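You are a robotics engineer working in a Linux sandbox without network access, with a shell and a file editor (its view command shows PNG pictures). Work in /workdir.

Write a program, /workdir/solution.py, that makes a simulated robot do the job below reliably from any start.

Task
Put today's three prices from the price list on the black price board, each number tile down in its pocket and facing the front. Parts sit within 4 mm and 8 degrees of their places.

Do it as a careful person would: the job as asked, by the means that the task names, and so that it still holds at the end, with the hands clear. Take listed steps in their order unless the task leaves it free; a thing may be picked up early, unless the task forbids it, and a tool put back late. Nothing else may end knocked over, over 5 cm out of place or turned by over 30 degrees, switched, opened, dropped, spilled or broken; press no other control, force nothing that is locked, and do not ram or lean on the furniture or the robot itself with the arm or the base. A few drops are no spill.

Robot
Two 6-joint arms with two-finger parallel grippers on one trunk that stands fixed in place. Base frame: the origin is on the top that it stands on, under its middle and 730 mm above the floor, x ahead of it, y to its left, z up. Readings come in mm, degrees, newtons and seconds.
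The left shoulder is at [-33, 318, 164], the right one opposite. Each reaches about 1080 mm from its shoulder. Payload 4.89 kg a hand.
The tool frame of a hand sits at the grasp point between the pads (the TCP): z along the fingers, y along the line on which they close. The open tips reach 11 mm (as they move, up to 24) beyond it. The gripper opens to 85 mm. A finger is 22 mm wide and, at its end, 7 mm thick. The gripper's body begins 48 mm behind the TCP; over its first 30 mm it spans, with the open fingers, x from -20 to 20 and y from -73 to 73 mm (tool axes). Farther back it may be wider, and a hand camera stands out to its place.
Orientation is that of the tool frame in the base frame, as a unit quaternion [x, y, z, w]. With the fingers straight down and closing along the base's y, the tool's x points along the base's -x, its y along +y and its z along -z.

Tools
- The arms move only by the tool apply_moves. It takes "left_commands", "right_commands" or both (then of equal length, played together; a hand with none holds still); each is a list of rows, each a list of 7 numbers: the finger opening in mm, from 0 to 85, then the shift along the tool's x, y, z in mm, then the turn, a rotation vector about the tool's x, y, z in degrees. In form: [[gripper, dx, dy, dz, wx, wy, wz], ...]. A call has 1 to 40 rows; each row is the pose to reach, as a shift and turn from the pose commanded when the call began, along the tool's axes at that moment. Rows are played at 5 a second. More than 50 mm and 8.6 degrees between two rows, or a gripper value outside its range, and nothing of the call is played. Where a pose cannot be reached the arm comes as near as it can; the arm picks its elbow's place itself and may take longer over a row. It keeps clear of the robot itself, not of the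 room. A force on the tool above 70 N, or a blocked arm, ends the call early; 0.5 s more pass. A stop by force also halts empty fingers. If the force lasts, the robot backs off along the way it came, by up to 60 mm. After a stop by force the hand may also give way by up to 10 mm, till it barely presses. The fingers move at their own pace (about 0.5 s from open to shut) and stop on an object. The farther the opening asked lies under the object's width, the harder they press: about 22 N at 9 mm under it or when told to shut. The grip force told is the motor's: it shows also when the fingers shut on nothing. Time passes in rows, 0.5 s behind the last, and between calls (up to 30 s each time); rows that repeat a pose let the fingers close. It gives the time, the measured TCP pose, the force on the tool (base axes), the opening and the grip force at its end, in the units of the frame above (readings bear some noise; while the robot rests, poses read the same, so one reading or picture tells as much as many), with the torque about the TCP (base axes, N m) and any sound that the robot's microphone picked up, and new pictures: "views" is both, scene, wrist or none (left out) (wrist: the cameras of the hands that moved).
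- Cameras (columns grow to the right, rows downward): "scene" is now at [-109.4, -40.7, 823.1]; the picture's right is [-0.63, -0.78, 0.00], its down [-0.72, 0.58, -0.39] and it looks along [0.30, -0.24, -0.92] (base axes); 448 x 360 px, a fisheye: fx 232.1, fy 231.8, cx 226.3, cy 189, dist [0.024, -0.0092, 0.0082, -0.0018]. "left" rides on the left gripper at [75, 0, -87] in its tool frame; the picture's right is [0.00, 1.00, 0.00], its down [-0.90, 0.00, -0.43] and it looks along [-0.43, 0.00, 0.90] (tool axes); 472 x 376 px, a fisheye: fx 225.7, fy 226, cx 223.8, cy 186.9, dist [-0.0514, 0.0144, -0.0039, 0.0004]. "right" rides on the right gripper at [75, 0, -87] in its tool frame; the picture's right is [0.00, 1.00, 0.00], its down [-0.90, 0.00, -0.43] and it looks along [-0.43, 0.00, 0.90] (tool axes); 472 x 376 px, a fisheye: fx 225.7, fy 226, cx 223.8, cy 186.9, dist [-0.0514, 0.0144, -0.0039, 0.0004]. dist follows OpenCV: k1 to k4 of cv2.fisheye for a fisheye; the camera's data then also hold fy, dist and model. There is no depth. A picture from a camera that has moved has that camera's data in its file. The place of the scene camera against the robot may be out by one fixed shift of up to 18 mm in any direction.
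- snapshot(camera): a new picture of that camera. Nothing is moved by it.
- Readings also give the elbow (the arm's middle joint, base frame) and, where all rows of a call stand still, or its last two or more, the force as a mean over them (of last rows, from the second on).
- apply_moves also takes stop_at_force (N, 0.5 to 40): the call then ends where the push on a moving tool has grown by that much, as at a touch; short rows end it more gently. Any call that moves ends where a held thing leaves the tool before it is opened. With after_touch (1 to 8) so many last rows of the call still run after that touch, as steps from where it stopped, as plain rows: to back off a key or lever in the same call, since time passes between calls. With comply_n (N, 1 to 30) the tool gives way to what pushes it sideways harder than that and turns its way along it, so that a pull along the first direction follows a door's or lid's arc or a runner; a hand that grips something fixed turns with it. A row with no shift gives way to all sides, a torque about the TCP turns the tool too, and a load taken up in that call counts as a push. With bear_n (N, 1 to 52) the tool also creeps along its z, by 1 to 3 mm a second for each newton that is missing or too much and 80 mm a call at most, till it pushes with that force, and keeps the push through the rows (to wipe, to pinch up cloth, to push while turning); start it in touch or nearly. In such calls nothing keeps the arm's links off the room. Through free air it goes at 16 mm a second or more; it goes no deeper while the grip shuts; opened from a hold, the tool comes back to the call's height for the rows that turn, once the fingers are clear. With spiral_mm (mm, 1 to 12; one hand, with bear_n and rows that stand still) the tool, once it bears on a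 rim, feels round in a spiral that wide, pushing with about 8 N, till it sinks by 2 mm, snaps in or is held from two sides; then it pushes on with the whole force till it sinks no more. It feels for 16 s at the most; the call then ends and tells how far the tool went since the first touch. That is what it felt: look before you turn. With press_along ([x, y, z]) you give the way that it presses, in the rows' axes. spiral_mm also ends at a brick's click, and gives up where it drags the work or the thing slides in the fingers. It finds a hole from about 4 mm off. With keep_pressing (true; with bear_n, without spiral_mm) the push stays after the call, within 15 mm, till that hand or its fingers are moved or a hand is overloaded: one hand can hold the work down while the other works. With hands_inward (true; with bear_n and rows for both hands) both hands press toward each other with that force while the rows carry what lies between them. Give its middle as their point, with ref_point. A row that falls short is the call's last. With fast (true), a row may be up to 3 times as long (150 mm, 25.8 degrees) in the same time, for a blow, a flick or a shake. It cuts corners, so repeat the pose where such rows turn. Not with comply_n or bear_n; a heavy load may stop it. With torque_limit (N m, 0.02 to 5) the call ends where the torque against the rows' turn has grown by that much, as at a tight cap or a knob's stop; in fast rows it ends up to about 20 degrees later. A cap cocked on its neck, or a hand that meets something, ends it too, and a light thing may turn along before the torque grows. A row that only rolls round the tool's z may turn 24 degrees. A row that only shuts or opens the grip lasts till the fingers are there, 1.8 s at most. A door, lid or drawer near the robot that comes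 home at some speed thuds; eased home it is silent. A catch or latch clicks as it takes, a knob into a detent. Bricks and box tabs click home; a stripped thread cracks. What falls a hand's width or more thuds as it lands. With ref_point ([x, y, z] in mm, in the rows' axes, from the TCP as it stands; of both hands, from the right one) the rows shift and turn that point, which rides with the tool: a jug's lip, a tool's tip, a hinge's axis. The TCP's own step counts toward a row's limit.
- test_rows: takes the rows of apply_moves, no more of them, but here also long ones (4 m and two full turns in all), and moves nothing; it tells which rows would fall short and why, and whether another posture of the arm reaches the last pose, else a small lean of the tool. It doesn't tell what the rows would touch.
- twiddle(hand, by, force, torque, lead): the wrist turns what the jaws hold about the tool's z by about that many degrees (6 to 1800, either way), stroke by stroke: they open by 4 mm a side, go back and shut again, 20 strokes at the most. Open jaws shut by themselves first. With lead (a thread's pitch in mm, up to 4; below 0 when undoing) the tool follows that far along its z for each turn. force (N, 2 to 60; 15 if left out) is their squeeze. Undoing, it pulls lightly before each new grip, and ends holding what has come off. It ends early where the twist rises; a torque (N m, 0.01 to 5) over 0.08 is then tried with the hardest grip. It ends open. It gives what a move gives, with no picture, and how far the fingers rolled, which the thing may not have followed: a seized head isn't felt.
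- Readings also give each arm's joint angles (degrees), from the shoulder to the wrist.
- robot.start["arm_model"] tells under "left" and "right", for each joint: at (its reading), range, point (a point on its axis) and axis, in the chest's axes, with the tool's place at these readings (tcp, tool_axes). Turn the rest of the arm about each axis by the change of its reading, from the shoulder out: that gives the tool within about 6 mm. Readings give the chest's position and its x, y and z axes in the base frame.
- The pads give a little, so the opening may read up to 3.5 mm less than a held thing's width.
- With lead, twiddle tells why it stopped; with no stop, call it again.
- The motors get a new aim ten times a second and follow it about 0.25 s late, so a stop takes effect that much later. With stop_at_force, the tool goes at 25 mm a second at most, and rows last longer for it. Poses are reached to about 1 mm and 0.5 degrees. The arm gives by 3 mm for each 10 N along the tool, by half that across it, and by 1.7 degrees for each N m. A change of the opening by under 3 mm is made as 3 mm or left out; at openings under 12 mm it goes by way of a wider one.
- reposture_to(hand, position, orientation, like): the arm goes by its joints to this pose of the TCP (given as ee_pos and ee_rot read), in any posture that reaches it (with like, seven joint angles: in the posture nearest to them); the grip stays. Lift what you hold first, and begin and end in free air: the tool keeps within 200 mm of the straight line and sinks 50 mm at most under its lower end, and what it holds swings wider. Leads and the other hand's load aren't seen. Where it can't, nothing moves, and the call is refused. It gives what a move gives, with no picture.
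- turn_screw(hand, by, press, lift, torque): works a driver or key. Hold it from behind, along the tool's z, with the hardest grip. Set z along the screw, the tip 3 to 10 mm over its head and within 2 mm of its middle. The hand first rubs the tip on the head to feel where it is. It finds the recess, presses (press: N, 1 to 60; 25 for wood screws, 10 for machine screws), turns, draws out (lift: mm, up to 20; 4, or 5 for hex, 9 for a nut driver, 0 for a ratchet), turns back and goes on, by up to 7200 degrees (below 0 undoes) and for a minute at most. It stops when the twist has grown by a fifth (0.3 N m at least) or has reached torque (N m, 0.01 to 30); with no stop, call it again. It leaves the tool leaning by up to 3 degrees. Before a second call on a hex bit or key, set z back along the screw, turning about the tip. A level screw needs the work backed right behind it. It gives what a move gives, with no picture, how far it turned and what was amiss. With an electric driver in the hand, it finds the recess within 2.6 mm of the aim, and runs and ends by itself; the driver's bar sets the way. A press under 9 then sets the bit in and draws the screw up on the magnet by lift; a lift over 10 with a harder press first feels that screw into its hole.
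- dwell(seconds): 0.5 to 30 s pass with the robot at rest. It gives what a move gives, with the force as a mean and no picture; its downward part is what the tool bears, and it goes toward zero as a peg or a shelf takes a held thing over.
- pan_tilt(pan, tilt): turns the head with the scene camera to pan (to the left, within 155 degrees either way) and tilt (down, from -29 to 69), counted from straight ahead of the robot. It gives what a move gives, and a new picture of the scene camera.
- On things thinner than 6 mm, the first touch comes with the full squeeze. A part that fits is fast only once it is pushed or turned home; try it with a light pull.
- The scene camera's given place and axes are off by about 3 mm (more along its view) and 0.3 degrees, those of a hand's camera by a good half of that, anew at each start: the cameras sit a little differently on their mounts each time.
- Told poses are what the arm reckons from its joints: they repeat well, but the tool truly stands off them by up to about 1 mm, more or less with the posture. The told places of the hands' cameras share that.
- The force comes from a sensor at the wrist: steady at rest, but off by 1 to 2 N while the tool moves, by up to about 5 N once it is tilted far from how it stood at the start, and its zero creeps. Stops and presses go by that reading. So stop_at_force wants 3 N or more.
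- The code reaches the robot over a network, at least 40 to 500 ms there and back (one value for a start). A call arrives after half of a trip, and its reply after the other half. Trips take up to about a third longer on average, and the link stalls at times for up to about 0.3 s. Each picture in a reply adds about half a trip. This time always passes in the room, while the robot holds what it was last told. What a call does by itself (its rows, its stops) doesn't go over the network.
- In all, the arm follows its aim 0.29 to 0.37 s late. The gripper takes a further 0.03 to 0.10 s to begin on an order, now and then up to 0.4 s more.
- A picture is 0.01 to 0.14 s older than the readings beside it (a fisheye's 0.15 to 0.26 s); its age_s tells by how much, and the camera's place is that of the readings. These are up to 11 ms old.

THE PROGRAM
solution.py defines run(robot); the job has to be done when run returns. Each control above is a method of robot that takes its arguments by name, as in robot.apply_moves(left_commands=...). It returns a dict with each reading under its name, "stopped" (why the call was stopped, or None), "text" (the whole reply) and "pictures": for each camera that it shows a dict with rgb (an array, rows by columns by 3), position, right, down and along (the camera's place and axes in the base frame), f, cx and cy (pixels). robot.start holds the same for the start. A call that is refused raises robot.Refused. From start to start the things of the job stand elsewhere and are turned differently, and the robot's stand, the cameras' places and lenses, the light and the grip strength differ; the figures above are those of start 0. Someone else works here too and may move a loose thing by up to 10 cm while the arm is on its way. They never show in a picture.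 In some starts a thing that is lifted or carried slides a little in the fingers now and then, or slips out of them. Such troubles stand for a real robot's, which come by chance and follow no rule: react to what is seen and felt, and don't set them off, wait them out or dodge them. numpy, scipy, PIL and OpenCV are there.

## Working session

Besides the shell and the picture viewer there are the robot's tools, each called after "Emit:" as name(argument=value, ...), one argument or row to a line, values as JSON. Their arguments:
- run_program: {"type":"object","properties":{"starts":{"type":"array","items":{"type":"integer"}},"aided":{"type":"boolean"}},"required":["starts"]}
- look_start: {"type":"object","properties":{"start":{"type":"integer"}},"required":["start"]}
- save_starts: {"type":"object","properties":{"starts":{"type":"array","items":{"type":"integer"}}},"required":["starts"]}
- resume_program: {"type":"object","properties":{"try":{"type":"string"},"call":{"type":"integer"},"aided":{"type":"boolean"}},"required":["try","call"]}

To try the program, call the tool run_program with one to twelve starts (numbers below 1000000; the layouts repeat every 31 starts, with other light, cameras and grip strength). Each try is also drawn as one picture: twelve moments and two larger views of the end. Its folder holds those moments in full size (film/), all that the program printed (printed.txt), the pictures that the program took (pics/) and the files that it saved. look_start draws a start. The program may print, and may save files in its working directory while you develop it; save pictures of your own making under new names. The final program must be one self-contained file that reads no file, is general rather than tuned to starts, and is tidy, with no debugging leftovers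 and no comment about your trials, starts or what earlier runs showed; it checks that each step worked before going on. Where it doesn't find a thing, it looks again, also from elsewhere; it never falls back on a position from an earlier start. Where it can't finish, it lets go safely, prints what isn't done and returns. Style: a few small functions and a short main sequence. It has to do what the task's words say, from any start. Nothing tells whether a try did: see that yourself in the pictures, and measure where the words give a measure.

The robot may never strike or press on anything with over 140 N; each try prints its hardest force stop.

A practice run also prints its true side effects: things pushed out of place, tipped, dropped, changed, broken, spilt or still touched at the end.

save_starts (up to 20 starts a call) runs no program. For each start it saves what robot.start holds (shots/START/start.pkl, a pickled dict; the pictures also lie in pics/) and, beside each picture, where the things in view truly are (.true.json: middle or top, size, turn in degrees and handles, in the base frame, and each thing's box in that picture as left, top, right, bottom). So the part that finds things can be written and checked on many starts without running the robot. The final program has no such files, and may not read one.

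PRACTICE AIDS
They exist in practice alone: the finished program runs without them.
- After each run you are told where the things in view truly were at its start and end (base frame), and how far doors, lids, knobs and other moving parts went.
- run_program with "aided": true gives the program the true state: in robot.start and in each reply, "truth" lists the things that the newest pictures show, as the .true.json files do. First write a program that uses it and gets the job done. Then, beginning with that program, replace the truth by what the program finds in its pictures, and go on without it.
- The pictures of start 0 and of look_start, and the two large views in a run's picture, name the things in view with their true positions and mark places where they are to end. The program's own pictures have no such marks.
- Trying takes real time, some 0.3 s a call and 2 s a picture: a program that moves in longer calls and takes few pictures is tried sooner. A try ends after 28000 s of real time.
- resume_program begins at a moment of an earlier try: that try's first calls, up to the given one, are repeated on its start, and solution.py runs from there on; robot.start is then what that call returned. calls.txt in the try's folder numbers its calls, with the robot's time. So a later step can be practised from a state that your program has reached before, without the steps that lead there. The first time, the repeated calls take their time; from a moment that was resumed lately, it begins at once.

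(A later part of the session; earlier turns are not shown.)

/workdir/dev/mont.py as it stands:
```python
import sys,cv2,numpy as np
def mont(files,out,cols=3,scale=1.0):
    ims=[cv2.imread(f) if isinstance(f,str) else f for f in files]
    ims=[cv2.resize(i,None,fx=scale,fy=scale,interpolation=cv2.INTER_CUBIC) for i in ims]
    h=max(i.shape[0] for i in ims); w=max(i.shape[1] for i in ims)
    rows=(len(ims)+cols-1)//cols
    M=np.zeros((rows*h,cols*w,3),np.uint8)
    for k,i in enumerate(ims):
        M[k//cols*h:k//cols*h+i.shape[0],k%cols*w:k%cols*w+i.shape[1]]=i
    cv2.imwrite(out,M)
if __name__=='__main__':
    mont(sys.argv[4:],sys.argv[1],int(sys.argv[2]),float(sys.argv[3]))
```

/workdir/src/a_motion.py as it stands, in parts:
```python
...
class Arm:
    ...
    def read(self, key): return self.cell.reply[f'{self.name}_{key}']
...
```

```bash
cd /workdir && cat src/geo.py src/things.py src/view.py
```

```text
import itertools
import pickle

import cv2
import numpy as np
from numpy.linalg import inv, norm
from scipy.spatial.transform import Rotation

# Lengths are in mm and angles in degrees. Poses are 4 x 4 matrices.
# A thing's x points to its back, its y to its left and its z up.

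GREEN, WOOD, WHITE, BLACK, YELLOW, PRINT = range(6)
UP = np.array([0., 0., 1.])


class Unfinished(Exception):
    """The job cannot be carried on."""


def pose(at=(0, 0, 0), **turns):
    """A shift, followed by turns about the named axes."""
    T = np.eye(4)
    T[:3, 3] = at
    for axis, angle in turns.items():
        T[:3, :3] = T[:3, :3] @ Rotation.from_euler(axis, angle, degrees=True).as_matrix()
    return T


def poses(vectors):
    """Poses from rows of a shift and a rotation vector."""
    vectors = np.array(vectors, float)
    T = np.tile(np.eye(4), (len(vectors), 1, 1))
    T[:, :3, 3] = vectors[:, :3]
    T[:, :3, :3] = Rotation.from_rotvec(vectors[:, 3:], degrees=True).as_matrix()
    return T


def vector(T):
    return np.r_[T[:3, 3], Rotation.from_matrix(T[:3, :3]).as_rotvec(degrees=True)]


def apply(T, points):
    return points @ T[..., :3, :3].swapaxes(-1, -2) + T[..., None, :3, 3]


def grid(*axes):
    return np.stack(np.meshgrid(*axes, indexing='ij'), -1).reshape(-1, len(axes))


def box(centre, size, paint, **turns):
    return pose(centre, **turns), np.array(size) / 2, paint


def cast(boxes, eye, rays):
    """How far each ray goes till it meets a box or the table, and the paint there."""
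    depth = eye[2] / np.maximum(-rays[:, 2], 1e-3)
    paint = np.full(len(rays), GREEN)
    for T, half, colour in boxes:
        to = T[:3, 3] - eye
        near = np.flatnonzero(rays @ to > np.sqrt(max(to @ to - half @ half, 0)))
        along = rays[near] @ T[:3, :3] + 1e-9
        middle, spread = to @ T[:3, :3] / along, half / abs(along)
        enter, leave = (middle - spread).max(1), (middle + spread).min(1)
        hit = (0 < enter) & (enter < leave) & (enter < depth[near])
        depth[near[hit]], paint[near[hit]] = enter[hit], colour
    return depth, paint


def distance(boxes, points):
    """Distance of each point from the nearest box."""
    least = np.full(points.shape[:-1], np.inf)
    for T, half, _ in boxes:
        out = abs((points - T[:3, 3]) @ T[:3, :3]) - half
        least = np.minimum(least, norm(np.maximum(out, 0), axis=-1) + np.minimum(out.max(-1), 0))
    return least


TILE = np.array([5., 32., 50.])
POCKET_DEPTH = 12
POCKETS = {(row, k): pose((50 * row, 40 * k, 33 + 36 * row))
           for row, count in enumerate((3, 4, 4)) for k in range(count)}
SLOTS = {(row, k): pose((55 * row, 45 * k, 32)) for row in (-1, 0, 1) for k in (-1, 0, 1)}
BOARD = [part for row in range(3) for part in (
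    box((12.5 + 50 * row, 129, 10 + 18 * row), (50, 310, 20 + 36 * row), BLACK),
    box((50 * row, 212.5, 38 + 36 * row), (5, 133, 36), YELLOW))]
BOARD += [part for T in POCKETS.values() for part in (
    box(T[:3, 3] - 13 * UP, (13, 39.5, .2), WHITE), box(T[:3, 3] - 13 * UP, (7.5, 34, .3), BLACK))]
HOLDER = [box((0, 0, 9), (150, 144, 18), WOOD)]
CARD = [box((0, 0, 134), (3, 420, 300), WHITE, y=27), box((-7, 0, 120), (4, 380, 150), PRINT, y=27),
        box((96, 0, 133), (3, 420, 272), WHITE, y=-12)]


class Thing:
    """Boxes at a pose, with places for tiles and the digits of the tiles that stand there."""

    def __init__(self, parts, places, T):
        self.parts, self.places, self.T, self.digits = parts, places, T, {}

    def place(self, key):
        return self.T @ self.places[key]

    def boxes(self):
        tiles = [(self.places[key], TILE / 2, WHITE) for key in self.digits]
        return [(self.T @ T, half, paint) for T, half, paint in self.parts + tiles]


class Camera:
    """A fisheye camera at the place where it took a picture."""

    def __init__(self, picture, on_hand=True):
        self.camera, self.on_hand = picture, on_hand
        self.eye = np.array(picture['position'], float)
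        self.axes = np.array([picture[key] for key in ('right', 'down', 'along')], float)

    def bend(self, angle):
        return angle * np.polyval([*self.camera['dist'][::-1], 1], angle ** 2)

    def project(self, points):
        """Columns and rows of the points, and whether they are in the picture, clear of the hand."""
        c = self.camera
        x, y, z = np.moveaxis((points - self.eye) @ self.axes.T, -1, 0)
        radius = np.hypot(x, y) + 1e-9
        angle = np.arctan2(radius, z)
        scale = self.bend(angle) / radius
        u, v = c['f'] * x * scale + c['cx'], c['fy'] * y * scale + c['cy']
        rows, columns = c['rgb'].shape[:2]
        seen = (angle < 1.02) & (u > 0) & (u < columns - 1) & (v > 0) & (v < rows - 1)
        if self.on_hand:
            seen &= v - c['cy'] < np.clip(.7 * abs(u - c['cx']) - 25, 12, 50)
        return u * seen, v * seen, seen

    def expects(self, boxes, points):
        """What should be seen in the direction of each point: its place and its paint."""
        rays = (points - self.eye) / norm(points - self.eye, axis=1, keepdims=True)
        depth, paint = cast(boxes, self.eye, rays)
        return self.eye + rays * depth[:, None], paint


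class View(Camera):
    """A picture, balanced on the green of the table, whose pixels are sorted into paints."""

    def __init__(self, picture, on_hand=True):
        super().__init__(picture, on_hand)
        self.rgb = picture['rgb'].astype(np.float32) + 1
        smooth = cv2.GaussianBlur(self.rgb, (0, 0), 2).reshape(-1, 3)
        smooth = smooth[(smooth[:, 1] > smooth[:, 1].max() / 4) & (smooth[:, 2] > .6 * smooth[:, 1])]
        greenness = smooth[:, 1] / smooth[:, ::2].max(1)
        self.rgb /= np.median(smooth[greenness >= np.percentile(greenness, 90)], 0)
        r, light, b = np.log(cv2.GaussianBlur(self.rgb, (0, 0), .6)).transpose(2, 0, 1)
        r, b = r - light, b - light
        paint = np.select([(b < -.4) & (r < .3), (b < -.07) & (r > .15) & (r < .6), r > .4,
                           (r + .7 * b < .11) & (light > -.9), light < -.45],
                          [YELLOW, WOOD, WHITE, GREEN, BLACK], WHITE)
        paints = np.eye(PRINT + 1, dtype=np.float32)[paint]
        ink = (b > .16) & (r > 0) & (cv2.dilate(light, np.ones((5, 5))) > np.maximum(light + .3, .1))
        paints[..., PRINT] = cv2.dilate(ink.astype(np.uint8), np.ones((9, 9)))
        self.paints = cv2.GaussianBlur(paints, (0, 0), .8)

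    def shows(self, points, paint, unseen=0.):
        """How much the picture shows that paint at each point."""
        u, v, seen = self.project(points)
        return np.where(seen, self.paints[np.rint(v).astype(int), np.rint(u).astype(int), paint], unseen)

    def face(self, T, lefts, heights):
        """The colours on the y-z plane of a pose, as seen squarely from its front."""
        points = apply(T, grid([0.], heights, lefts)[:, [0, 2, 1]]).reshape(len(heights), -1, 3)
        u, v, _ = self.project(points)
        return cv2.remap(self.rgb, u.astype(np.float32), v.astype(np.float32), cv2.INTER_LINEAR)


def climb(score, T, spread, rounds):
    """Improves a pose by ever smaller random nudges."""
    random = np.random.default_rng(0)
    for k in range(rounds):
        options = T @ poses(np.r_[np.zeros((1, 6)), random.normal(size=(50, 6)) * spread * .75 ** k])
        T = options[np.argmax(score(options))]
    return T


def likeness(view, thing, others, count):
    """A function that tells, from 0 to 1, how well poses of the thing agree with the view."""
    random = np.random.default_rng(0)
    boxes = thing.boxes()
    aims = np.concatenate([apply(T, random.uniform(-1, 1, (count // len(boxes), 3)) * (half + 2 + half.max() / 6))
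                           for T, half, _ in boxes])
    points, paint = view.expects(boxes + others, aims)
    keep = view.project(points)[2] & (distance(others, points) > .1) & (distance(boxes, points) < 70)
    points, paint = apply(inv(thing.T), points[keep]), paint[keep]
    weight = np.bincount(paint, minlength=1)[paint] ** -.5
    return lambda options: view.shows(apply(options, points), paint, .3) @ weight / max(weight.sum(), 1)


def fit(view, thing, others, spread=4):
    """Moves the thing's model onto what the view shows; gives the likeness."""
    for size in (spread, spread / 3):
        score = likeness(view, thing, others, 4000)
        thing.T = climb(score, thing.T, size * np.array([1, 1, 0, 0, 0, .6]), 9)
    return score(thing.T[None])[0]


def search(view, thing, others, spots):
    """Tries the thing on all free spots, facing the robot more or less; gives the best likeness."""
    score = likeness(view, thing, [], 250)
    spots = spots[distance(others, spots) > 30]
    turned = [poses(np.c_[spots, np.tile((0, 0, turn), (len(spots), 1))]) for turn in range(-50, 51, 10)]
    firsts = np.array([options[np.argmax(score(options))] for options in turned])
    found = []
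    for thing.T in firsts[np.argsort(-score(firsts))[:4]]:
        found.append((fit(view, thing, others, 8), thing.T))
    best, thing.T = max(found, key=lambda pair: pair[0])
    return best
```

```bash
cd /workdir && cat src/arm.py src/cell.py dev/harness.py dev/e1.py dev/lib.py
```

```text
DOWN = pose(y=180)
TRAVEL_GAP = 12


def reach_of_tips(opening):
    return 24 - 13 * (opening / 85) ** 2.7


def surface(boxes, spacing):
    """Points all over the boxes."""
    points = []
    for T, half, _ in boxes:
        unit = grid(*[np.linspace(-1, 1, int(2 * h / spacing) + 2) for h in half])
        points.append(apply(T, unit[abs(unit).max(1) == 1] * half))
    return np.concatenate(points)


def hand_shape(opening):
    """Points on the fingers, the linkage, the body, the camera and the wrist, in the tool frame."""
    tip, gap = reach_of_tips(opening), opening / 2
    fingers = [box((0, side * (gap + thick / 2), tip - back), (22, thick, long), BLACK)
               for side in (-1, 1) for thick, back, long in ((7, 2.5, 5), (14, 22, 34))]
    links = [part for side in (-1, 1) for part in (
        box((0, side * (gap + 18), tip - 46), (34, 36, 18), BLACK),
        box((0, side * (gap / 2 + 32), -40), (42, 54, 18), BLACK))]
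    body = [box((0, 0, -64), (48, 150, 36), BLACK), box((20, 0, -102), (156, 92, 50), BLACK)]
    wrist = [box((0, 0, -160), (100, 100, 70), BLACK), box((0, 0, -240), (150, 150, 90), BLACK)]
    return np.r_[surface(fingers, 7), surface(links, 13), surface(body, 18), surface(wrist, 45)]


def raised(T, rise):
    return pose(rise * UP) @ T


def backed(T, way):
    return T @ pose(-way * UP)


def slant(T):
    """Angle between a tool pose's fingers and straight down."""
    return np.degrees(np.arccos(np.clip(-T[2, 2], -1, 1)))


class Arm:
    """One arm. It moves on arcs round its base, with the wrist's roll kept within its range."""

    def __init__(self, robot, name):
        self.robot, self.name, self.reply, self.opening = robot, name, robot.start, 18
        self.base = np.array(robot.start['arm_model'][name]['point'][0]) * (1, 1, 0)
        self.side = np.sign(self.base[1])
        self.first_tool, self.first_camera = self.tool(), Camera(robot.start['pictures'][name])
        self.mount = apply(inv(self.first_tool), self.first_camera.eye[None])[0]

    def reading(self, key):
        return self.reply[f'{self.name}_{key}']

    def tool(self):
        T = pose(self.reading('ee_pos'))
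        T[:3, :3] = Rotation.from_quat(self.reading('ee_rot')).as_matrix()
        return T

    def polar(self, T):
        """Radius, bearing and height about the base, and the turn away from the easiest wrist."""
        x, y, z = T[:3, 3] - self.base
        bearing = np.degrees(np.arctan2(y, x))
        return np.r_[np.hypot(x, y), bearing, z, vector(pose(z=-bearing - 20 * self.side) @ T @ DOWN)[3:]]

    def cartesian(self, q):
        upright = pose(self.base, z=q[1]) @ pose((q[0], 0, q[2]), z=20 * self.side)
        return upright @ poses([(0, 0, 0, *q[3:])])[0] @ DOWN

    def path(self, stops, step=40):
        """Poses from the first stop through the others, at most a step and 8 degrees apart."""
        path = []
        for a, b in itertools.pairwise(map(self.polar, stops)):
            d = b - a
            length = norm([d[0], np.radians(d[1]) * max(a[0], b[0]), d[2]])
            count = int(max(length / step, (abs(d[1]) + norm(d[3:])) / 8)) + 1
            path += [self.cartesian(a + d * k / count) for k in range(1, count + 1)]
        return path

    def rows(self, path):
        back = inv(self.tool())
        return {f'{self.name}_commands': [[self.opening, *vector(back @ T).tolist()] for T in path]}

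    def reaches(self, stops):
        path = self.path([self.tool(), *stops])
        path = [path[round(k)] for k in np.linspace(0, len(path) - 1, min(len(path), 40))]
        try:
            return 'short' not in self.robot.test_rows(**self.rows(path))['text']
        except self.robot.Refused:
            return False

    def play(self, path, **options):
        """Plays the poses in one call; tells whether it ran to its end."""
        self.reply = self.robot.apply_moves(**self.rows(path), **options)
        return not self.reply['stopped']

    def move(self, *stops, step=40):
        """Goes through the stops; tells whether it arrived."""
        path = self.path([self.tool(), *stops], step)
        for k in range(0, len(path), 18):
            part = path[k:k + 18]
            if not self.play(part + part[-1:] * 2):
                return False
        return norm((self.tool() - stops[-1])[:3, 3]) < 6

    def feel(self, goal, step=4):
        """Goes slowly toward the goal till it touches something; gives the way that is left."""
        self.play(self.path([self.tool(), goal], step), stop_at_force=4)
        return norm((self.tool() - goal)[:3, 3])

    def grip(self, opening):
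        self.opening = opening
        self.play([self.tool()] * 4)

    def sees(self, T, points):
        """Whether the hand's camera would have all the points in view with the tool at T."""
        return self.first_camera.project(apply(self.first_tool @ inv(T), points))[2].all()

    def view(self):
        return View(self.robot.snapshot(camera=self.name)['pictures'][self.name])

    def swing(self, radius, bearing, height):
        """Rises, then swings round the base high above the table."""
        now = self.polar(self.tool())
        stops = [raised(self.tool(), max(350 - now[2], 0))]
        stops += [self.cartesian((radius, angle, height, 0, 0, 0)) for angle in (now[1], bearing)]
        if not self.move(*stops):
            raise Unfinished(f'the {self.name} arm is blocked')

    def park(self):
        self.swing(*((380, -10, 450) if self.side > 0 else (270, 157, 600)))

    def come_out(self):
        if self.side < 0:
            self.swing(290, 10, 560)


SPOTS = grid(np.arange(0, 680, 15.), np.arange(-690, 450, 15.), [0.])


def round_about(T, distance_away, azimuth, elevation):
    """A point seen from a pose: azimuth 0 lies before its front, 90 to its right."""
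    return (T @ pose(z=azimuth, y=elevation) @ pose((-distance_away, 0, 0)))[:3, 3]


class Cell:
    """The robot and what is known of the things on the table."""

    def __init__(self, robot):
        self.robot, self.things, self.arm = robot, [], None
        self.arms = [Arm(robot, 'left'), Arm(robot, 'right')]

    def boxes(self, without=None):
        return [part for thing in self.things if thing is not without for part in thing.boxes()]

    def use(self, arm):
        """Lets only this arm, or none, be over the table."""
        if arm is not self.arm:
            if self.arm:
                self.arm.park()
            if arm:
                arm.come_out()
            self.arm = arm

    def arms_for(self, point):
        """Brings out the arms that may reach the point one after the other, the likelier first."""
        def remoteness(arm):
            return norm(point - arm.base) - 100 * (arm is self.arm)
        for arm in sorted(self.arms, key=remoteness):
            if norm(point - arm.base) < 1050:
                self.use(arm)
                yield arm

    def gap(self, path, shape):
        """The least room between the things and a shape that rides along the poses."""
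        points = apply(np.array(path), shape)
        return min(distance(self.boxes(), points).min(), points[..., 2].min())

    def route(self, start, goal, shape):
        """The lowest way up, across and down that keeps a shape off the things, or None."""
        for height in (0, 130, 170, 210, 260, 330, 400):
            over = [raised(T, max(height - T[2, 3], 0)) for T in (start, goal)]
            if (self.gap([over[0], *self.arm.path(over)], shape) > TRAVEL_GAP
                    and self.gap(self.arm.path([over[1], goal], 20), shape) > 2):
                return [*over, goal]
        return None

    def look(self, points, eye):
        """A view of the points from the eye's place, or None if the working arm cannot take it."""
        arm, shape = self.arm, hand_shape(self.arm.opening)
        x, y, _ = points.mean(0) - eye
        aimed = pose(eye, z=np.degrees(np.arctan2(y, x)))
        options = [aimed @ pose(y=-tilt, z=turn) @ DOWN @ pose(-arm.mount)
                   for tilt in (0, 25, 50) for turn in range(0, 360, 45)]
        options = [T for T in options if arm.sees(T, points) and self.gap([T], shape) > 2 * TRAVEL_GAP]
        now = arm.polar(arm.tool())
        for T in sorted(options, key=lambda T: 2 * slant(T) + norm((arm.polar(T) - now)[3:]))[:6]:
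            stops = self.route(arm.tool(), T, shape)
            if stops and arm.reaches(stops):
                return arm.view() if arm.move(*stops) else None
        return None

    def views(self, points, eyes):
        """Views of the points from those of the eyes that one arm or the other can take."""
        for _ in self.arms_for(points.mean(0)):
            for eye in eyes:
                view = self.look(points, eye)
                if view:
                    yield view

    def overview(self, pan=0):
        self.use(None)
        return View(self.robot.pan_tilt(pan=pan, tilt=66)['pictures']['scene'], on_hand=False)

    def survey(self):
        """Finds the board, the tile holders and the price list from above."""
        for arm in self.arms:
            arm.park()
        for pan in (0, -20, 20):
            view, self.things = self.overview(pan), []
            for parts, places, least in ((BOARD, POCKETS, .5), (HOLDER, SLOTS, .5), (HOLDER, SLOTS, .5), (CARD, {}, .78)):
                thing = Thing(parts, places, pose((300, -130, 0)))
                thing.digits = dict.fromkeys(places if parts is HOLDER else ())
                if search(view, thing, self.boxes(), SPOTS) > least:
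                    self.things.append(thing)
            if len(self.things) == 4:
                self.board, *self.holders, self.card = self.things
                return
        raise Unfinished('the board, the two tile holders and the price list were not all found')


LOG = []
def note(*a):
    open('notes.txt', 'a').write(' '.join(str(np.round(x, 2).tolist()) if isinstance(x, (np.ndarray, np.floating, float)) else str(x) for x in a) + '\n')
def xyz(T): return np.r_[T[:2, 3], np.degrees(np.arctan2(T[1, 0], T[0, 0]))].round(1)
def keep(tag, view, cell, **more):
    LOG.append(dict(tag=tag, pic=view.camera, things=[(t.T.copy(), dict(t.digits)) for t in cell.things], **more))
def run(robot):
    try:
        c = Cell(robot); c.survey(); note([xyz(t.T).tolist() for t in c.things])
        for h in sorted(c.holders, key=lambda h: -h.T[1, 3]):
            pts = surface(h.boxes()[1:], 60); pts = pts[pts[:, 2] > 30]; n = 0
            eyes = [round_about(raised(h.T, 35), d, a, 50) for d in (210, 280) for a in (0, 30, -30, 55, -55)]
            for v in c.views(pts, eyes):
                keep('holder', v, c); T0 = h.T
                s = fit(v, h, c.boxes(h), 10); note('holder', c.arm.name, v.eye, slant(c.arm.tool()), xyz(T0), xyz(h.T), s, c.arm.reply['t']); n += 1
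                if n == 3: break
        card = c.card.T @ pose((0, -100, 134), y=27)
        pts = apply(card, grid([0], [-105, 60], [-110, 80])); n = 0
        for v in c.views(pts, [round_about(card, d, a, e) for d in (260, 330) for e in (20, 35) for a in (0, -20)]):
            keep('card', v, c); T0 = c.card.T
            s = fit(v, c.card, c.boxes(c.card), 10); note('card', c.arm.name, v.eye, slant(c.arm.tool()), xyz(T0), xyz(c.card.T), s, c.arm.reply['t']); n += 1
            if n == 2: break
        b = c.board; mid = b.T @ pose((50, 60, 60)); pts = np.array([b.place(k)[:3, 3] for k in POCKETS]); n = 0
        for v in c.views(pts, [round_about(mid, 200, a, e) for e in (70, 50) for a in (0, -40)]):
            keep('board', v, c); T0 = b.T
            s = fit(v, b, c.boxes(b), 10); note('board', c.arm.name, v.eye, slant(c.arm.tool()), xyz(T0), xyz(b.T), s, c.arm.reply['t']); n += 1
            if n == 2: break
    finally:
        pickle.dump(LOG, open('log.pkl', 'wb'))
import sys,pickle,time,glob,os
sys.path.insert(0,'/workdir/dev')
for f in ('geo','things','view'): exec(compile(open(f'/workdir/src/{f}.py').read(),f,'exec'))
from H import H
from mont import mont
PAL=np.array([[0,140,0],[30,90,170],[255,255,255],[0,0,0],[0,230,230],[128,128,128]],np.uint8)
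def raw(view,P):
    c=view.camera; import cam
    return cam.project(c,P)
def draw(view,boxes,scale=2,col=(255,0,255),im=None):
    if im is None: im=cv2.resize(view.camera['rgb'][...,::-1].copy(),None,fx=scale,fy=scale,interpolation=cv2.INTER_CUBIC)
    for T,h,p in boxes:
        for ax in range(3):
            for s1 in (-1,1):
                for s2 in (-1,1):
                    P=np.zeros((9,3)); P[:,ax]=np.linspace(-1,1,9); P[:,(ax+1)%3]=s1; P[:,(ax+2)%3]=s2
                    P=apply(T,P*h)
                    q,_=view.expects(boxes,P); vis=norm(q-view.eye,axis=1)>norm(P-view.eye,axis=1)-1.5
                    uv=(raw(view,P)+.5)*scale-.5
                    for k in range(8):
                        if vis[k] and vis[k+1]: cv2.line(im,tuple(int(x) for x in (uv[k]*16)),tuple(int(x) for x in (uv[k+1]*16)),col,1,cv2.LINE_AA,4)
    return im
def xyz(T): return np.r_[T[:2,3],np.degrees(np.arctan2(T[1,0],T[0,0]))].round(1)
```

```bash
cd /workdir && cat dev/mont.py dev/cam.py dev/truth.py dev/base.py dev/p3.py; cat dev/H.py; for s in 0 3 15 20 22 24 27 29; do echo == $s; cat runs/013_start$s/notes.txt; done
```

```text
import sys,cv2,numpy as np
def mont(files,out,cols=3,scale=1.0):
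    ims=[cv2.imread(f) if isinstance(f,str) else f for f in files]
    ims=[cv2.resize(i,None,fx=scale,fy=scale,interpolation=cv2.INTER_CUBIC) for i in ims]
    h=max(i.shape[0] for i in ims); w=max(i.shape[1] for i in ims)
    rows=(len(ims)+cols-1)//cols
    M=np.zeros((rows*h,cols*w,3),np.uint8)
    for k,i in enumerate(ims):
        M[k//cols*h:k//cols*h+i.shape[0],k%cols*w:k%cols*w+i.shape[1]]=i
    cv2.imwrite(out,M)
if __name__=='__main__':
    mont(sys.argv[4:],sys.argv[1],int(sys.argv[2]),float(sys.argv[3]))
import numpy as np, cv2
def axes(c): return np.array([c['right'],c['down'],c['along']],float)
def project(c,P):
    q=(np.asarray(P,float)-c['position'])@axes(c).T
    r=np.hypot(q[...,0],q[...,1])+1e-9; th=np.arctan2(r,q[...,2]); k=c['dist']
    d=th*(1+th**2*(k[0]+th**2*(k[1]+th**2*(k[2]+th**2*k[3]))))/r
    return np.stack([c['f']*q[...,0]*d+c['cx'],c['fy']*q[...,1]*d+c['cy']],-1)
def rays(c,uv):
    uv=np.asarray(uv,float); x=(uv[...,0]-c['cx'])/c['f']; y=(uv[...,1]-c['cy'])/c['fy']
    d=np.hypot(x,y)+1e-9; th=d.copy(); k=c['dist']
    for _ in range(12): th=d/(1+th**2*(k[0]+th**2*(k[1]+th**2*(k[2]+th**2*k[3]))))
    s=np.sin(th)/d
    return np.stack([x*s,y*s,np.cos(th)],-1)@axes(c)
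def sample(c,P,img=None):
    uv=project(c,P).astype(np.float32)
    return cv2.remap(c['rgb'] if img is None else img,uv[...,0],uv[...,1],cv2.INTER_CUBIC)
def ortho(c,x0,x1,y0,y1,z,res):
    X,Y=np.meshgrid(np.arange(x1,x0,-res),np.arange(y1,y0,-res),indexing='ij')
    return sample(c,np.stack([X,Y,np.full_like(X,z)],-1))
import json,glob,pickle,numpy as np
def things(s):
    th={}
    for f in glob.glob(f'/workdir/shots/{s}/pics/*.true.json'):
        for t in json.load(open(f))['things']:
            th[(t['name'],tuple(t['centre']))]=t
    return list(th.values())
def start(s): return pickle.load(open(f'/workdir/shots/{s}/start.pkl','rb'))
import numpy as np, pickle, cv2
from scipy.spatial.transform import Rotation as Rot
DOWN=np.diag([-1.,1.,-1.])
def Rz(d): return Rot.from_euler('z',d,degrees=True).as_matrix()
def Ry(d): return Rot.from_euler('y',d,degrees=True).as_matrix()
def Rx(d): return Rot.from_euler('x',d,degrees=True).as_matrix()
class B:
    def __init__(s,robot):
        s.r=robot; s.last=robot.start; s.grip={'left':85.,'right':85.}; s.log=[]
    def pose(s,h):
        return np.array(s.last[h+'_ee_pos']),Rot.from_quat(s.last[h+'_ee_rot']).as_matrix()
    def rows(s,h,p,R,g=None,step=45,ang=8,n=None):
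        p0,R0=s.pose(h)
        if g is not None: s.grip[h]=g
        d=R0.T@(np.array(p,float)-p0); w=Rot.from_matrix(R0.T@R).as_rotvec(degrees=True)
        n=n or int(max(1,np.ceil(np.linalg.norm(d)/step),np.ceil(np.linalg.norm(w)/ang)))
        return [[s.grip[h],*map(float,d*k/n),*map(float,w*k/n)] for k in range(1,n+1)]
    def go(s,h,p,R,g=None,hold=2,step=45,ang=8,**kw):
        rows=s.rows(h,p,R,g,step,ang); rows+= [rows[-1]]*hold
        s.last=s.r.apply_moves(**{h+'_commands':rows},**kw)
        q,Q=s.pose(h)
        print('go',h,np.round(p,1),'err',np.round(q-p,1),np.round(Rot.from_matrix(Q@R.T).as_rotvec(degrees=True),2),'stop',s.last['stopped'],'F',s.last[h+'_wrist_force'],'open',s.last[h+'_opening'],s.last[h+'_grasp_force'],'j',s.last[h+'_joint angles'],'t',s.last['t'])
        return s.last
    def snap(s,c,tag=''):
        r=s.r.snapshot(camera=c); s.log.append((tag,c,r)); return r['pictures'][c]
    def save(s):
        pickle.dump(s.log,open('log.pkl','wb'))
from lib import *
import truth
ims=[]
SP=grid(np.arange(0,680,15.),np.arange(-690,450,15.),[10.])*[1,1,0]
for s in range(12):
    t0=time.time()
    L=pickle.load(open(f'runs/011_start{s}/log.pkl','rb')); v=View(L[0][2]['pictures']['scene'],False)
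    others=[]; out=[]
    for parts,places in ((BOARD,POCKETS),(HOLDER,SLOTS),(HOLDER,SLOTS),(CARD,None)):
        th=Thing(parts,places or {},pose((300,-130,0)))
        if parts is HOLDER: th.digits=dict.fromkeys(SLOTS)
        sc=search(v,th,others,SP); others+=th.boxes(); out.append((xyz(th.T),round(float(sc),2)))
    li=[t for t in truth.things(s) if t['name']=='price list'][0]
    hs=sorted(out[1:3],key=lambda o:-o[0][1])
    print(s,out[0][0].tolist(),out[0][1],'|',*[f'{(o[0]-h).round()} {o[1]}' for o,h in zip(hs,H[s])],'|',(out[3][0]+[29,0,0]-[*li['centre'][:2],li['yaw']+90]).round(),out[3][1],round(time.time()-t0,1))
    ims.append((v.paints[...,PRINT]*255).astype(np.uint8)[...,None].repeat(3,2))
mont(ims,'view/a.png',6,.5)
H=[[[178.0, 144.0, -3.0], [237.0, -412.0, 20.0]], [[382.0, 136.0, -10.0], [326.0, -370.0, 0.0]], [[269.0, 45.0, -38.0], [312.0, -521.0, -30.0]], [[310.0, 88.0, -3.0], [273.0, -464.0, -6.0]], [[270.0, 136.0, 18.0], [254.0, -365.0, 7.0]], [[339.0, 76.0, 8.0], [322.0, -490.0, 9.0]], [[286.0, 67.0, 37.0], [273.0, -457.0, 2.0]], [[372.0, 122.0, -1.0], [311.0, -425.0, 17.0]], [[195.0, 169.0, -21.0], [266.0, -378.0, -21.0]], [[363.0, 163.0, -5.0], [350.0, -399.0, 11.0]], [[227.0, 73.0, -8.0], [253.0, -520.0, 11.0]], [[85.0, 218.0, -9.0], [236.0, -364.0, 26.0]], [[304.0, 51.0, -33.0], [384.0, -522.0, 6.0]], [[312.0, 75.0, -22.0], [294.0, -431.0, -28.0]], [[325.0, 138.0, 0.0], [287.0, -396.0, 22.0]], [[393.0, 170.0, -8.0], [240.0, -382.0, -31.0]], [[355.0, 164.0, 11.0], [334.0, -391.0, -15.0]], [[278.0, 73.0, 34.0], [279.0, -506.0, -9.0]], [[327.0, 108.0, -29.0], [371.0, -465.0, -13.0]], [[109.0, 211.0, -33.0], [236.0, -324.0, 11.0]], [[351.0, 22.0, 12.0], [241.0, -529.0, -11.0]], [[371.0, 166.0, 9.0], [276.0, -411.0, -28.0]], [[262.0, 69.0, -3.0], [292.0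, -492.0, 30.0]], [[228.0, 112.0, 3.0], [273.0, -453.0, -17.0]], [[254.0, 17.0, 28.0], [305.0, -570.0, 2.0]], [[239.0, 69.0, -23.0], [330.0, -516.0, 7.0]], [[208.0, 67.0, -9.0], [361.0, -433.0, -10.0]], [[151.0, 170.0, -19.0], [287.0, -299.0, -4.0]], [[164.0, 123.0, -30.0], [276.0, -410.0, -25.0]], [[190.0, 45.0, -27.0], [227.0, -507.0, 3.0]], [[308.0, 62.0, 31.0], [271.0, -481.0, 29.0]]]
== 0
[[228.0, -239.0, 0.9], [166.0, 154.1, -2.6], [228.3, -400.5, 22.0], [539.5, -81.8, -7.0]]
holder left [30.5, 160.3, 197.7] 25.01 [166.0, 154.1, -2.6] [175.4, 145.2, -2.5] 0.88 28.5
holder left [46.9, 90.9, 196.2] 24.82 [175.4, 145.2, -2.5] [179.2, 144.1, -2.8] 0.83 36.6
holder left [52.2, 226.1, 196.4] 25.06 [179.2, 144.1, -2.8] [176.2, 146.2, -2.5] 0.86 43.9
holder right [198.4, -532.4, 196.1] 25.02 [228.3, -400.5, 22.0] [237.2, -413.2, 20.7] 0.73 67.2
holder right [114.1, -327.3, 195.3] 25.06 [237.2, -413.2, 20.7] [238.1, -411.6, 20.2] 0.76 72.8
holder right [118.2, -542.6, 249.3] 24.88 [238.1, -411.6, 20.2] [179.6, -308.9, 36.2] 0.11 82.4
card right [350.8, -159.6, 323.3] 25.1 [539.5, -81.8, -7.0] [553.1, -94.9, -6.1] 0.74 90.6
card right [374.0, -79.0, 317.1] 25.01 [553.1, -94.9, -6.1] [551.8, -98.9, -6.1] 0.75 93.6
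board right [208.4, -179.9, 247.4] 0.11 [228.0, -239.0, 0.9] [238.2, -247.9, -0.2] 0.84 97.4
board right [222.7, -136.1, 248.0] 0.11 [238.2, -247.9, -0.2] [238.7, -248.6, 0.0] 0.85 100.8
== 3
[[246.3, -351.1, 0.7], [319.8, 85.5, -3.6], [284.9, -466.9, -6.1], [531.8, -306.4, 6.4]]
holder left [184.1, 92.9, 197.1] 24.76 [319.8, 85.5, -3.6] [307.6, 86.2, -3.3] 0.89 27.4
holder left [199.5, 25.1, 195.6] 49.94 [307.6, 86.2, -3.3] [307.4, 86.7, -3.4] 0.87 30.7
holder left [206.4, 161.2, 195.8] 25.06 [307.4, 86.7, -3.4] [307.2, 87.6, -3.4] 0.88 34.0
holder right [195.6, -567.2, 196.1] 24.88 [284.9, -466.9, -6.1] [272.1, -464.5, -6.7] 0.72 56.0
holder right [219.4, -349.1, 195.1] 25.29 [272.1, -464.5, -6.7] [272.7, -464.5, -6.8] 0.75 60.6
holder right [139.9, -360.9, 250.3] 24.88 [272.7, -464.5, -6.8] [272.6, -464.9, -6.6] 0.73 65.9
card right [366.8, -424.4, 323.3] 24.75 [531.8, -306.4, 6.4] [507.3, -309.1, 15.0] 0.75 70.8
card right [370.5, -341.7, 316.8] 25.12 [507.3, -309.1, 15.0] [509.1, -308.1, 14.2] 0.75 78.0
board right [228.5, -290.8, 248.3] 0.46 [246.3, -351.1, 0.7] [238.0, -348.2, 0.1] 0.85 81.7
board right [243.0, -246.5, 248.4] 25.1 [238.0, -348.2, 0.1] [238.5, -348.4, -0.1] 0.85 84.6
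== 15
[[227.8, -253.3, -0.0], [383.1, 163.4, -7.4], [230.8, -383.9, -30.5], [492.3, -201.6, 2.1]]
holder left [249.5, 181.3, 195.9] 24.98 [383.1, 163.4, -7.4] [390.6, 169.8, -7.7] 0.89 24.5
holder left [258.1, 111.1, 195.4] 25.1 [390.6, 169.8, -7.7] [391.1, 168.5, -8.0] 0.88 32.5
holder left [275.8, 245.8, 195.5] 25.1 [391.1, 168.5, -8.0] [391.1, 169.9, -7.8] 0.89 40.2
holder right [116.1, -317.6, 193.9] 25.18 [230.8, -383.9, -30.5] [240.2, -384.6, -30.5] 0.8 59.1
holder right [164.9, -265.0, 195.6] 50.18 [240.2, -384.6, -30.5] [241.0, -384.4, -30.5] 0.8 64.1
holder right [220.4, -249.0, 195.9] 25.34 [241.0, -384.4, -30.5] [237.9, -381.4, -31.0] 0.72 71.0
card right [319.0, -308.6, 323.0] 24.86 [492.3, -201.6, 2.1] [499.9, -202.0, 6.7] 0.75 75.5
card right [329.4, -224.2, 316.7] 25.18 [499.9, -202.0, 6.7] [504.2, -215.6, 5.5] 0.73 83.1
board right [209.7, -193.0, 248.8] 0.16 [227.8, -253.3, -0.0] [239.6, -250.0, 0.0] 0.82 86.9
board right [225.9, -150.1, 247.2] 0.16 [239.6, -250.0, 0.0] [237.9, -251.7, 0.2] 0.82 90.3
== 20
[[238.3, -351.0, 0.6], [350.9, 20.7, 12.8], [126.4, 401.2, -62.3], [475.3, -325.5, -12.9]]
holder left [189.2, 521.6, 194.8] 24.86 [126.4, 401.2, -62.3] [155.7, 436.9, -58.7] 0.15 32.5
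holder left [134.8, 581.2, 250.4] 24.85 [155.7, 436.9, -58.7] [166.2, 446.5, -52.5] 0.17 38.5
holder left [209.0, 560.9, 249.9] 24.96 [166.2, 446.5, -52.5] [155.4, 462.6, -66.4] 0.15 42.9
holder left [219.4, -8.8, 195.9] 49.97 [350.9, 20.7, 12.8] [352.1, 23.7, 12.5] 0.82 51.1
holder left [252.2, -71.6, 195.5] 25.09 [352.1, 23.7, 12.5] [352.9, 22.6, 12.1] 0.87 55.6
holder left [221.8, 60.9, 196.2] 50.13 [352.9, 22.6, 12.1] [352.7, 23.3, 12.3] 0.88 60.1
card right [279.7, -383.7, 324.5] 25.27 [475.3, -325.5, -12.9] [474.2, -324.8, -12.3] 0.73 80.8
card right [312.7, -305.2, 316.5] 24.78 [474.2, -324.8, -12.3] [473.7, -329.9, -12.1] 0.73 83.9
board right [218.2, -291.1, 248.5] 0.26 [238.3, -351.0, 0.6] [237.0, -346.9, 0.1] 0.86 87.9
board right [234.8, -247.1, 247.4] 0.16 [237.0, -346.9, 0.1] [238.3, -347.3, 0.2] 0.87 91.1
== 22
[[245.9, -351.3, 0.9], [267.3, 61.7, -3.3], [299.6, -491.5, 29.9], [552.6, -215.3, -6.9]]
holder left [130.5, 70.4, 196.3] 24.91 [267.3, 61.7, -3.3] [259.7, 71.6, -3.0] 0.89 27.9
holder left [146.7, 1.8, 195.8] 25.11 [259.7, 71.6, -3.0] [261.4, 67.6, -3.4] 0.83 35.3
holder left [153.5, 135.7, 195.7] 24.99 [261.4, 67.6, -3.4] [259.7, 71.6, -3.2] 0.86 42.3
holder right [182.7, -557.9, 195.1] 24.9 [299.6, -491.5, 29.9] [291.2, -491.0, 30.0] 0.77 60.2
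holder right [232.1, -609.4, 195.5] 50.03 [291.2, -491.0, 30.0] [291.2, -492.0, 29.7] 0.77 63.4
holder right [287.1, -626.1, 195.8] 25.45 [291.2, -492.0, 29.7] [291.0, -490.7, 29.1] 0.73 68.2
card right [364.7, -291.6, 322.3] 24.87 [552.6, -215.3, -6.9] [549.7, -214.6, -6.2] 0.74 73.2
card right [388.4, -211.5, 317.3] 25.22 [549.7, -214.6, -6.2] [549.6, -219.2, -6.3] 0.75 76.1
board right [226.4, -289.9, 248.5] 0.16 [245.9, -351.3, 0.9] [237.5, -348.4, 0.0] 0.8 79.5
board right [242.5, -247.3, 248.3] 0.34 [237.5, -348.4, 0.0] [237.3, -347.8, 0.0] 0.8 82.5
== 24
[[190.5, -393.4, 0.5], [254.4, 23.7, 27.8], [309.2, -567.4, 2.6], [495.2, -201.7, -1.2]]
holder left [135.2, -39.6, 195.6] 24.98 [254.4, 23.7, 27.8] [256.1, 15.8, 27.6] 0.87 28.2
holder left [181.0, -91.3, 196.2] 25.1 [256.1, 15.8, 27.6] [249.5, 15.8, 27.3] 0.83 35.3
holder left [119.4, 28.9, 195.1] 25.01 [249.5, 15.8, 27.3] [255.3, 14.7, 27.9] 0.87 41.8
holder right [175.5, -574.9, 197.0] 25.08 [309.2, -567.4, 2.6] [304.3, -570.2, 2.3] 0.8 60.1
holder right [194.7, -641.9, 195.0] 50.33 [304.3, -570.2, 2.3] [304.2, -570.4, 2.2] 0.82 63.2
holder right [237.6, -681.2, 196.4] 24.66 [304.2, -570.4, 2.2] [303.8, -570.1, 2.0] 0.81 67.7
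card right [314.7, -298.0, 324.0] 24.99 [495.2, -201.7, -1.2] [498.3, -208.3, -1.7] 0.74 74.3
card right [330.4, -213.6, 318.0] 24.9 [498.3, -208.3, -1.7] [498.7, -214.3, -2.1] 0.75 77.2
board right [171.0, -333.8, 247.0] 0.16 [190.5, -393.4, 0.5] [187.4, -398.5, 0.0] 0.84 80.4
board right [186.7, -289.0, 248.8] 0.11 [187.4, -398.5, 0.0] [187.8, -399.6, 0.2] 0.84 83.3
== 27
[[255.0, -139.4, 0.8], [301.5, -288.6, -3.6], [166.8, 181.9, -19.2], [532.9, 44.0, -18.0]]
holder left [39.7, 226.0, 195.7] 24.87 [166.8, 181.9, -19.2] [148.4, 171.7, -18.9] 0.87 26.5
holder left [33.7, 156.4, 195.5] 25.26 [148.4, 171.7, -18.9] [152.2, 168.8, -19.4] 0.88 35.4
holder left [56.7, 103.9, 196.1] 25.0 [152.2, 168.8, -19.4] [150.7, 168.7, -19.4] 0.87 43.2
holder right [165.5, -280.1, 196.4] 24.93 [301.5, -288.6, -3.6] [287.7, -297.5, -4.6] 0.84 64.2
holder right [189.0, -213.8, 194.9] 49.82 [287.7, -297.5, -4.6] [287.7, -297.8, -4.4] 0.84 70.2
holder right [230.9, -174.0, 195.9] 25.28 [287.7, -297.8, -4.4] [286.6, -300.5, -4.5] 0.86 79.4
card right [332.8, 3.3, 324.1] 25.02 [532.9, 44.0, -18.0] [522.1, 30.0, -14.3] 0.72 84.7
card right [371.6, 79.6, 316.6] 24.95 [522.1, 30.0, -14.3] [522.0, 28.6, -15.0] 0.73 88.6
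board right [235.5, -79.4, 248.3] 0.16 [255.0, -139.4, 0.8] [238.6, -128.9, -0.1] 0.73 93.3
board right [250.4, -35.1, 247.4] 24.75 [238.6, -128.9, -0.1] [238.8, -138.8, -0.2] 0.76 97.3
== 29
[[241.0, -350.1, 1.3], [190.1, 45.1, -26.9], [232.6, -505.5, 3.7], [482.2, -147.9, -5.5]]
holder left [69.1, 105.9, 195.8] 50.26 [190.1, 45.1, -26.9] [188.7, 46.4, -27.0] 0.88 27.7
holder left [55.7, 37.2, 195.7] 24.8 [188.7, 46.4, -27.0] [188.5, 44.9, -26.6] 0.89 32.1
holder left [116.2, 158.5, 195.9] 25.1 [188.5, 44.9, -26.6] [189.1, 47.8, -26.6] 0.89 39.5
holder right [122.3, -581.5, 196.7] 49.94 [232.6, -505.5, 3.7] [225.0, -507.7, 2.4] 0.43 60.1
holder right [161.7, -621.7, 196.1] 25.06 [225.0, -507.7, 2.4] [228.3, -507.3, 1.7] 0.75 65.4
holder right [83.3, -604.0, 249.2] 25.12 [228.3, -507.3, 1.7] [226.7, -509.1, 1.8] 0.59 70.8
card right [296.6, -231.4, 323.5] 25.07 [482.2, -147.9, -5.5] [488.7, -152.2, -1.4] 0.72 78.4
card right [317.5, -149.2, 316.7] 25.1 [488.7, -152.2, -1.4] [491.8, -167.6, 1.4] 0.69 81.3
board right [221.0, -290.3, 249.3] 0.11 [241.0, -350.1, 1.3] [237.7, -346.5, -0.3] 0.85 84.7
board right [237.6, -246.8, 248.0] 0.26 [237.7, -346.5, -0.3] [238.2, -346.9, -0.2] 0.87 87.8
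```

```bash
cd /workdir && cat > dev/v1.py <<'E'
exec(open('/workdir/dev/lib.py').read())
ims=[]
for s in sys.argv[2:]:
    L=pickle.load(open(f'/workdir/runs/013_start{s}/log.pkl','rb'))
    for e in L:
        if e['tag']==sys.argv[1]: ims.append(e['pic']['rgb'][:260,:,::-1])
n=3
while len(ims)%n: ims.append(ims[0]*0)
cv2.imwrite('/workdir/view/m.png',np.vstack([np.hstack(ims[i:i+n]) for i in range(0,len(ims),n)]))
E
python dev/v1.py holder 0 20 29
```

```text
(no output)
```

View /workdir/view/m.png

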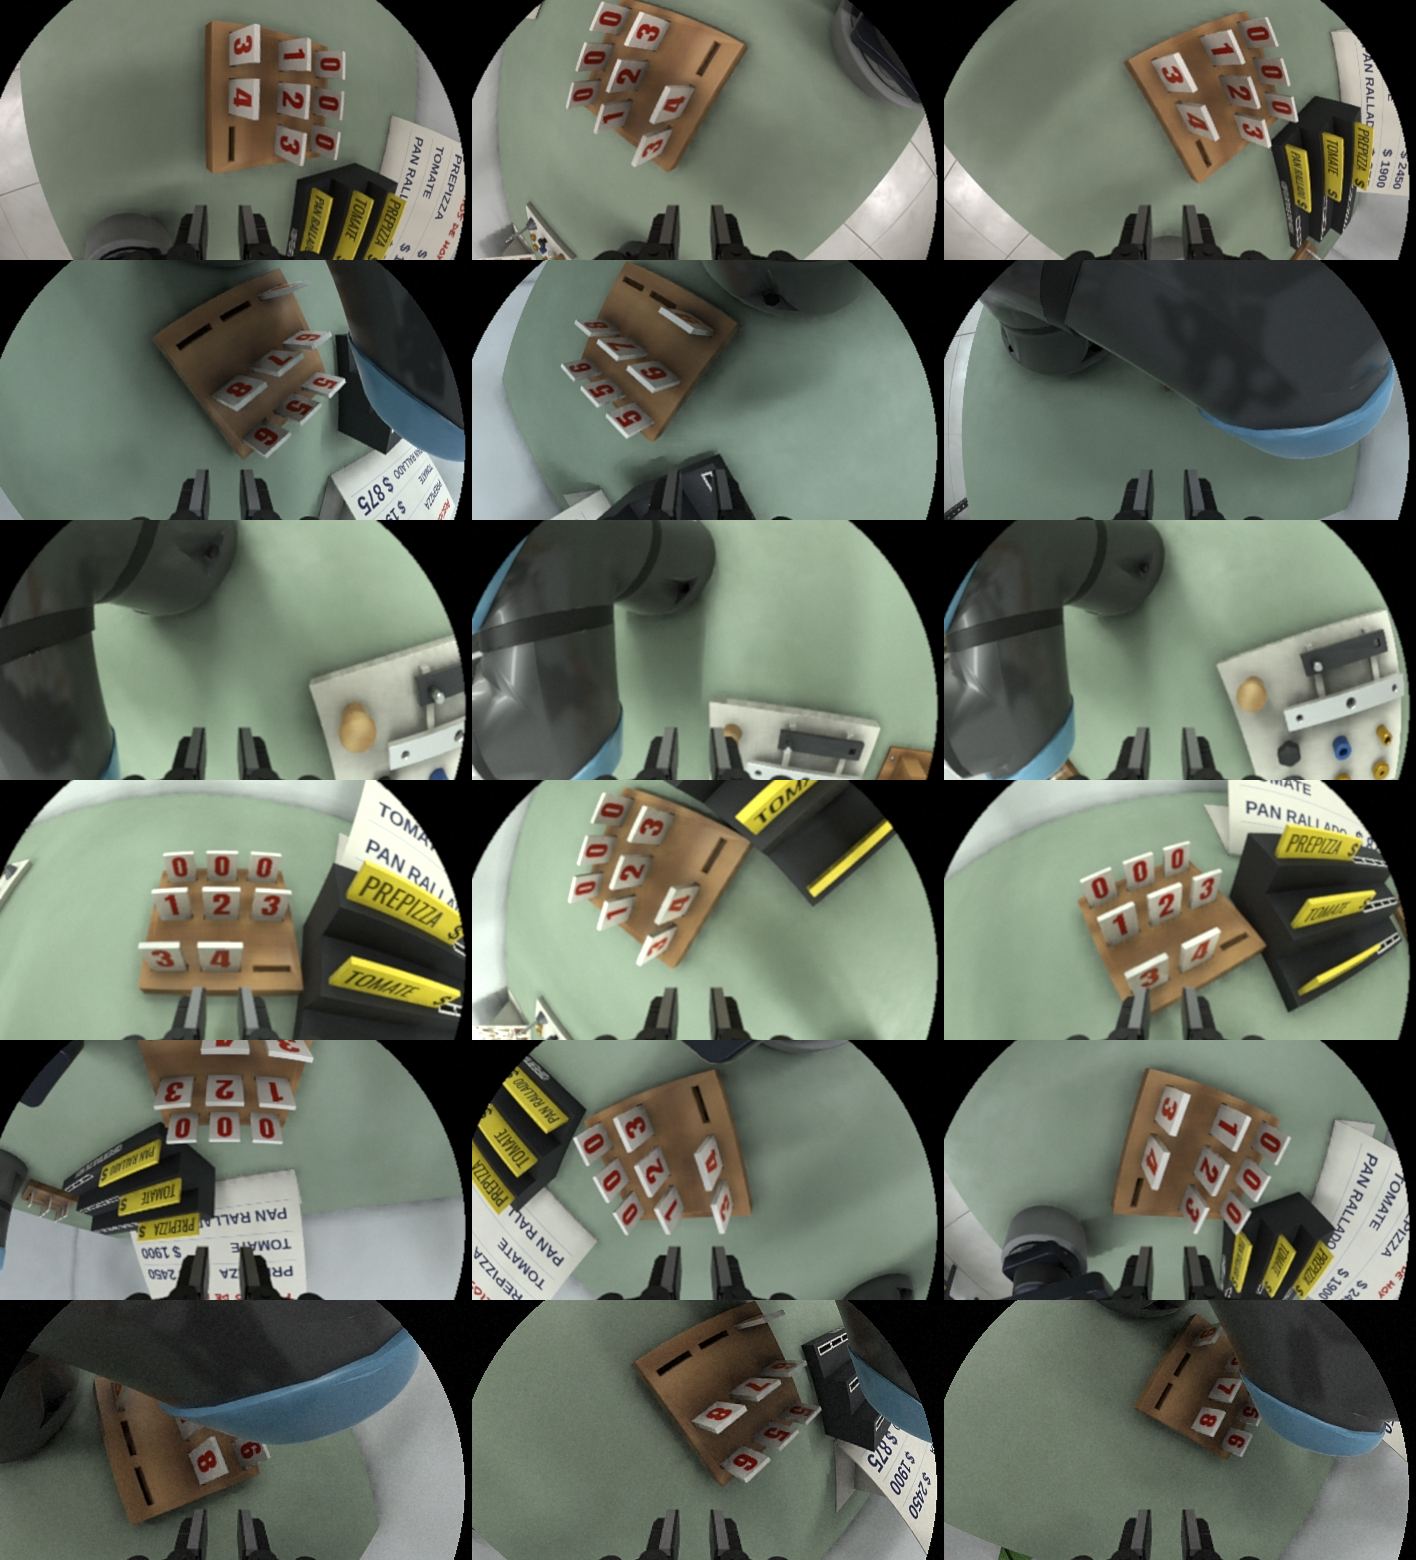

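```bash
cd /workdir && python dev/v1.py card 0 3 15 20 27 29
```

```text
(no output)
```

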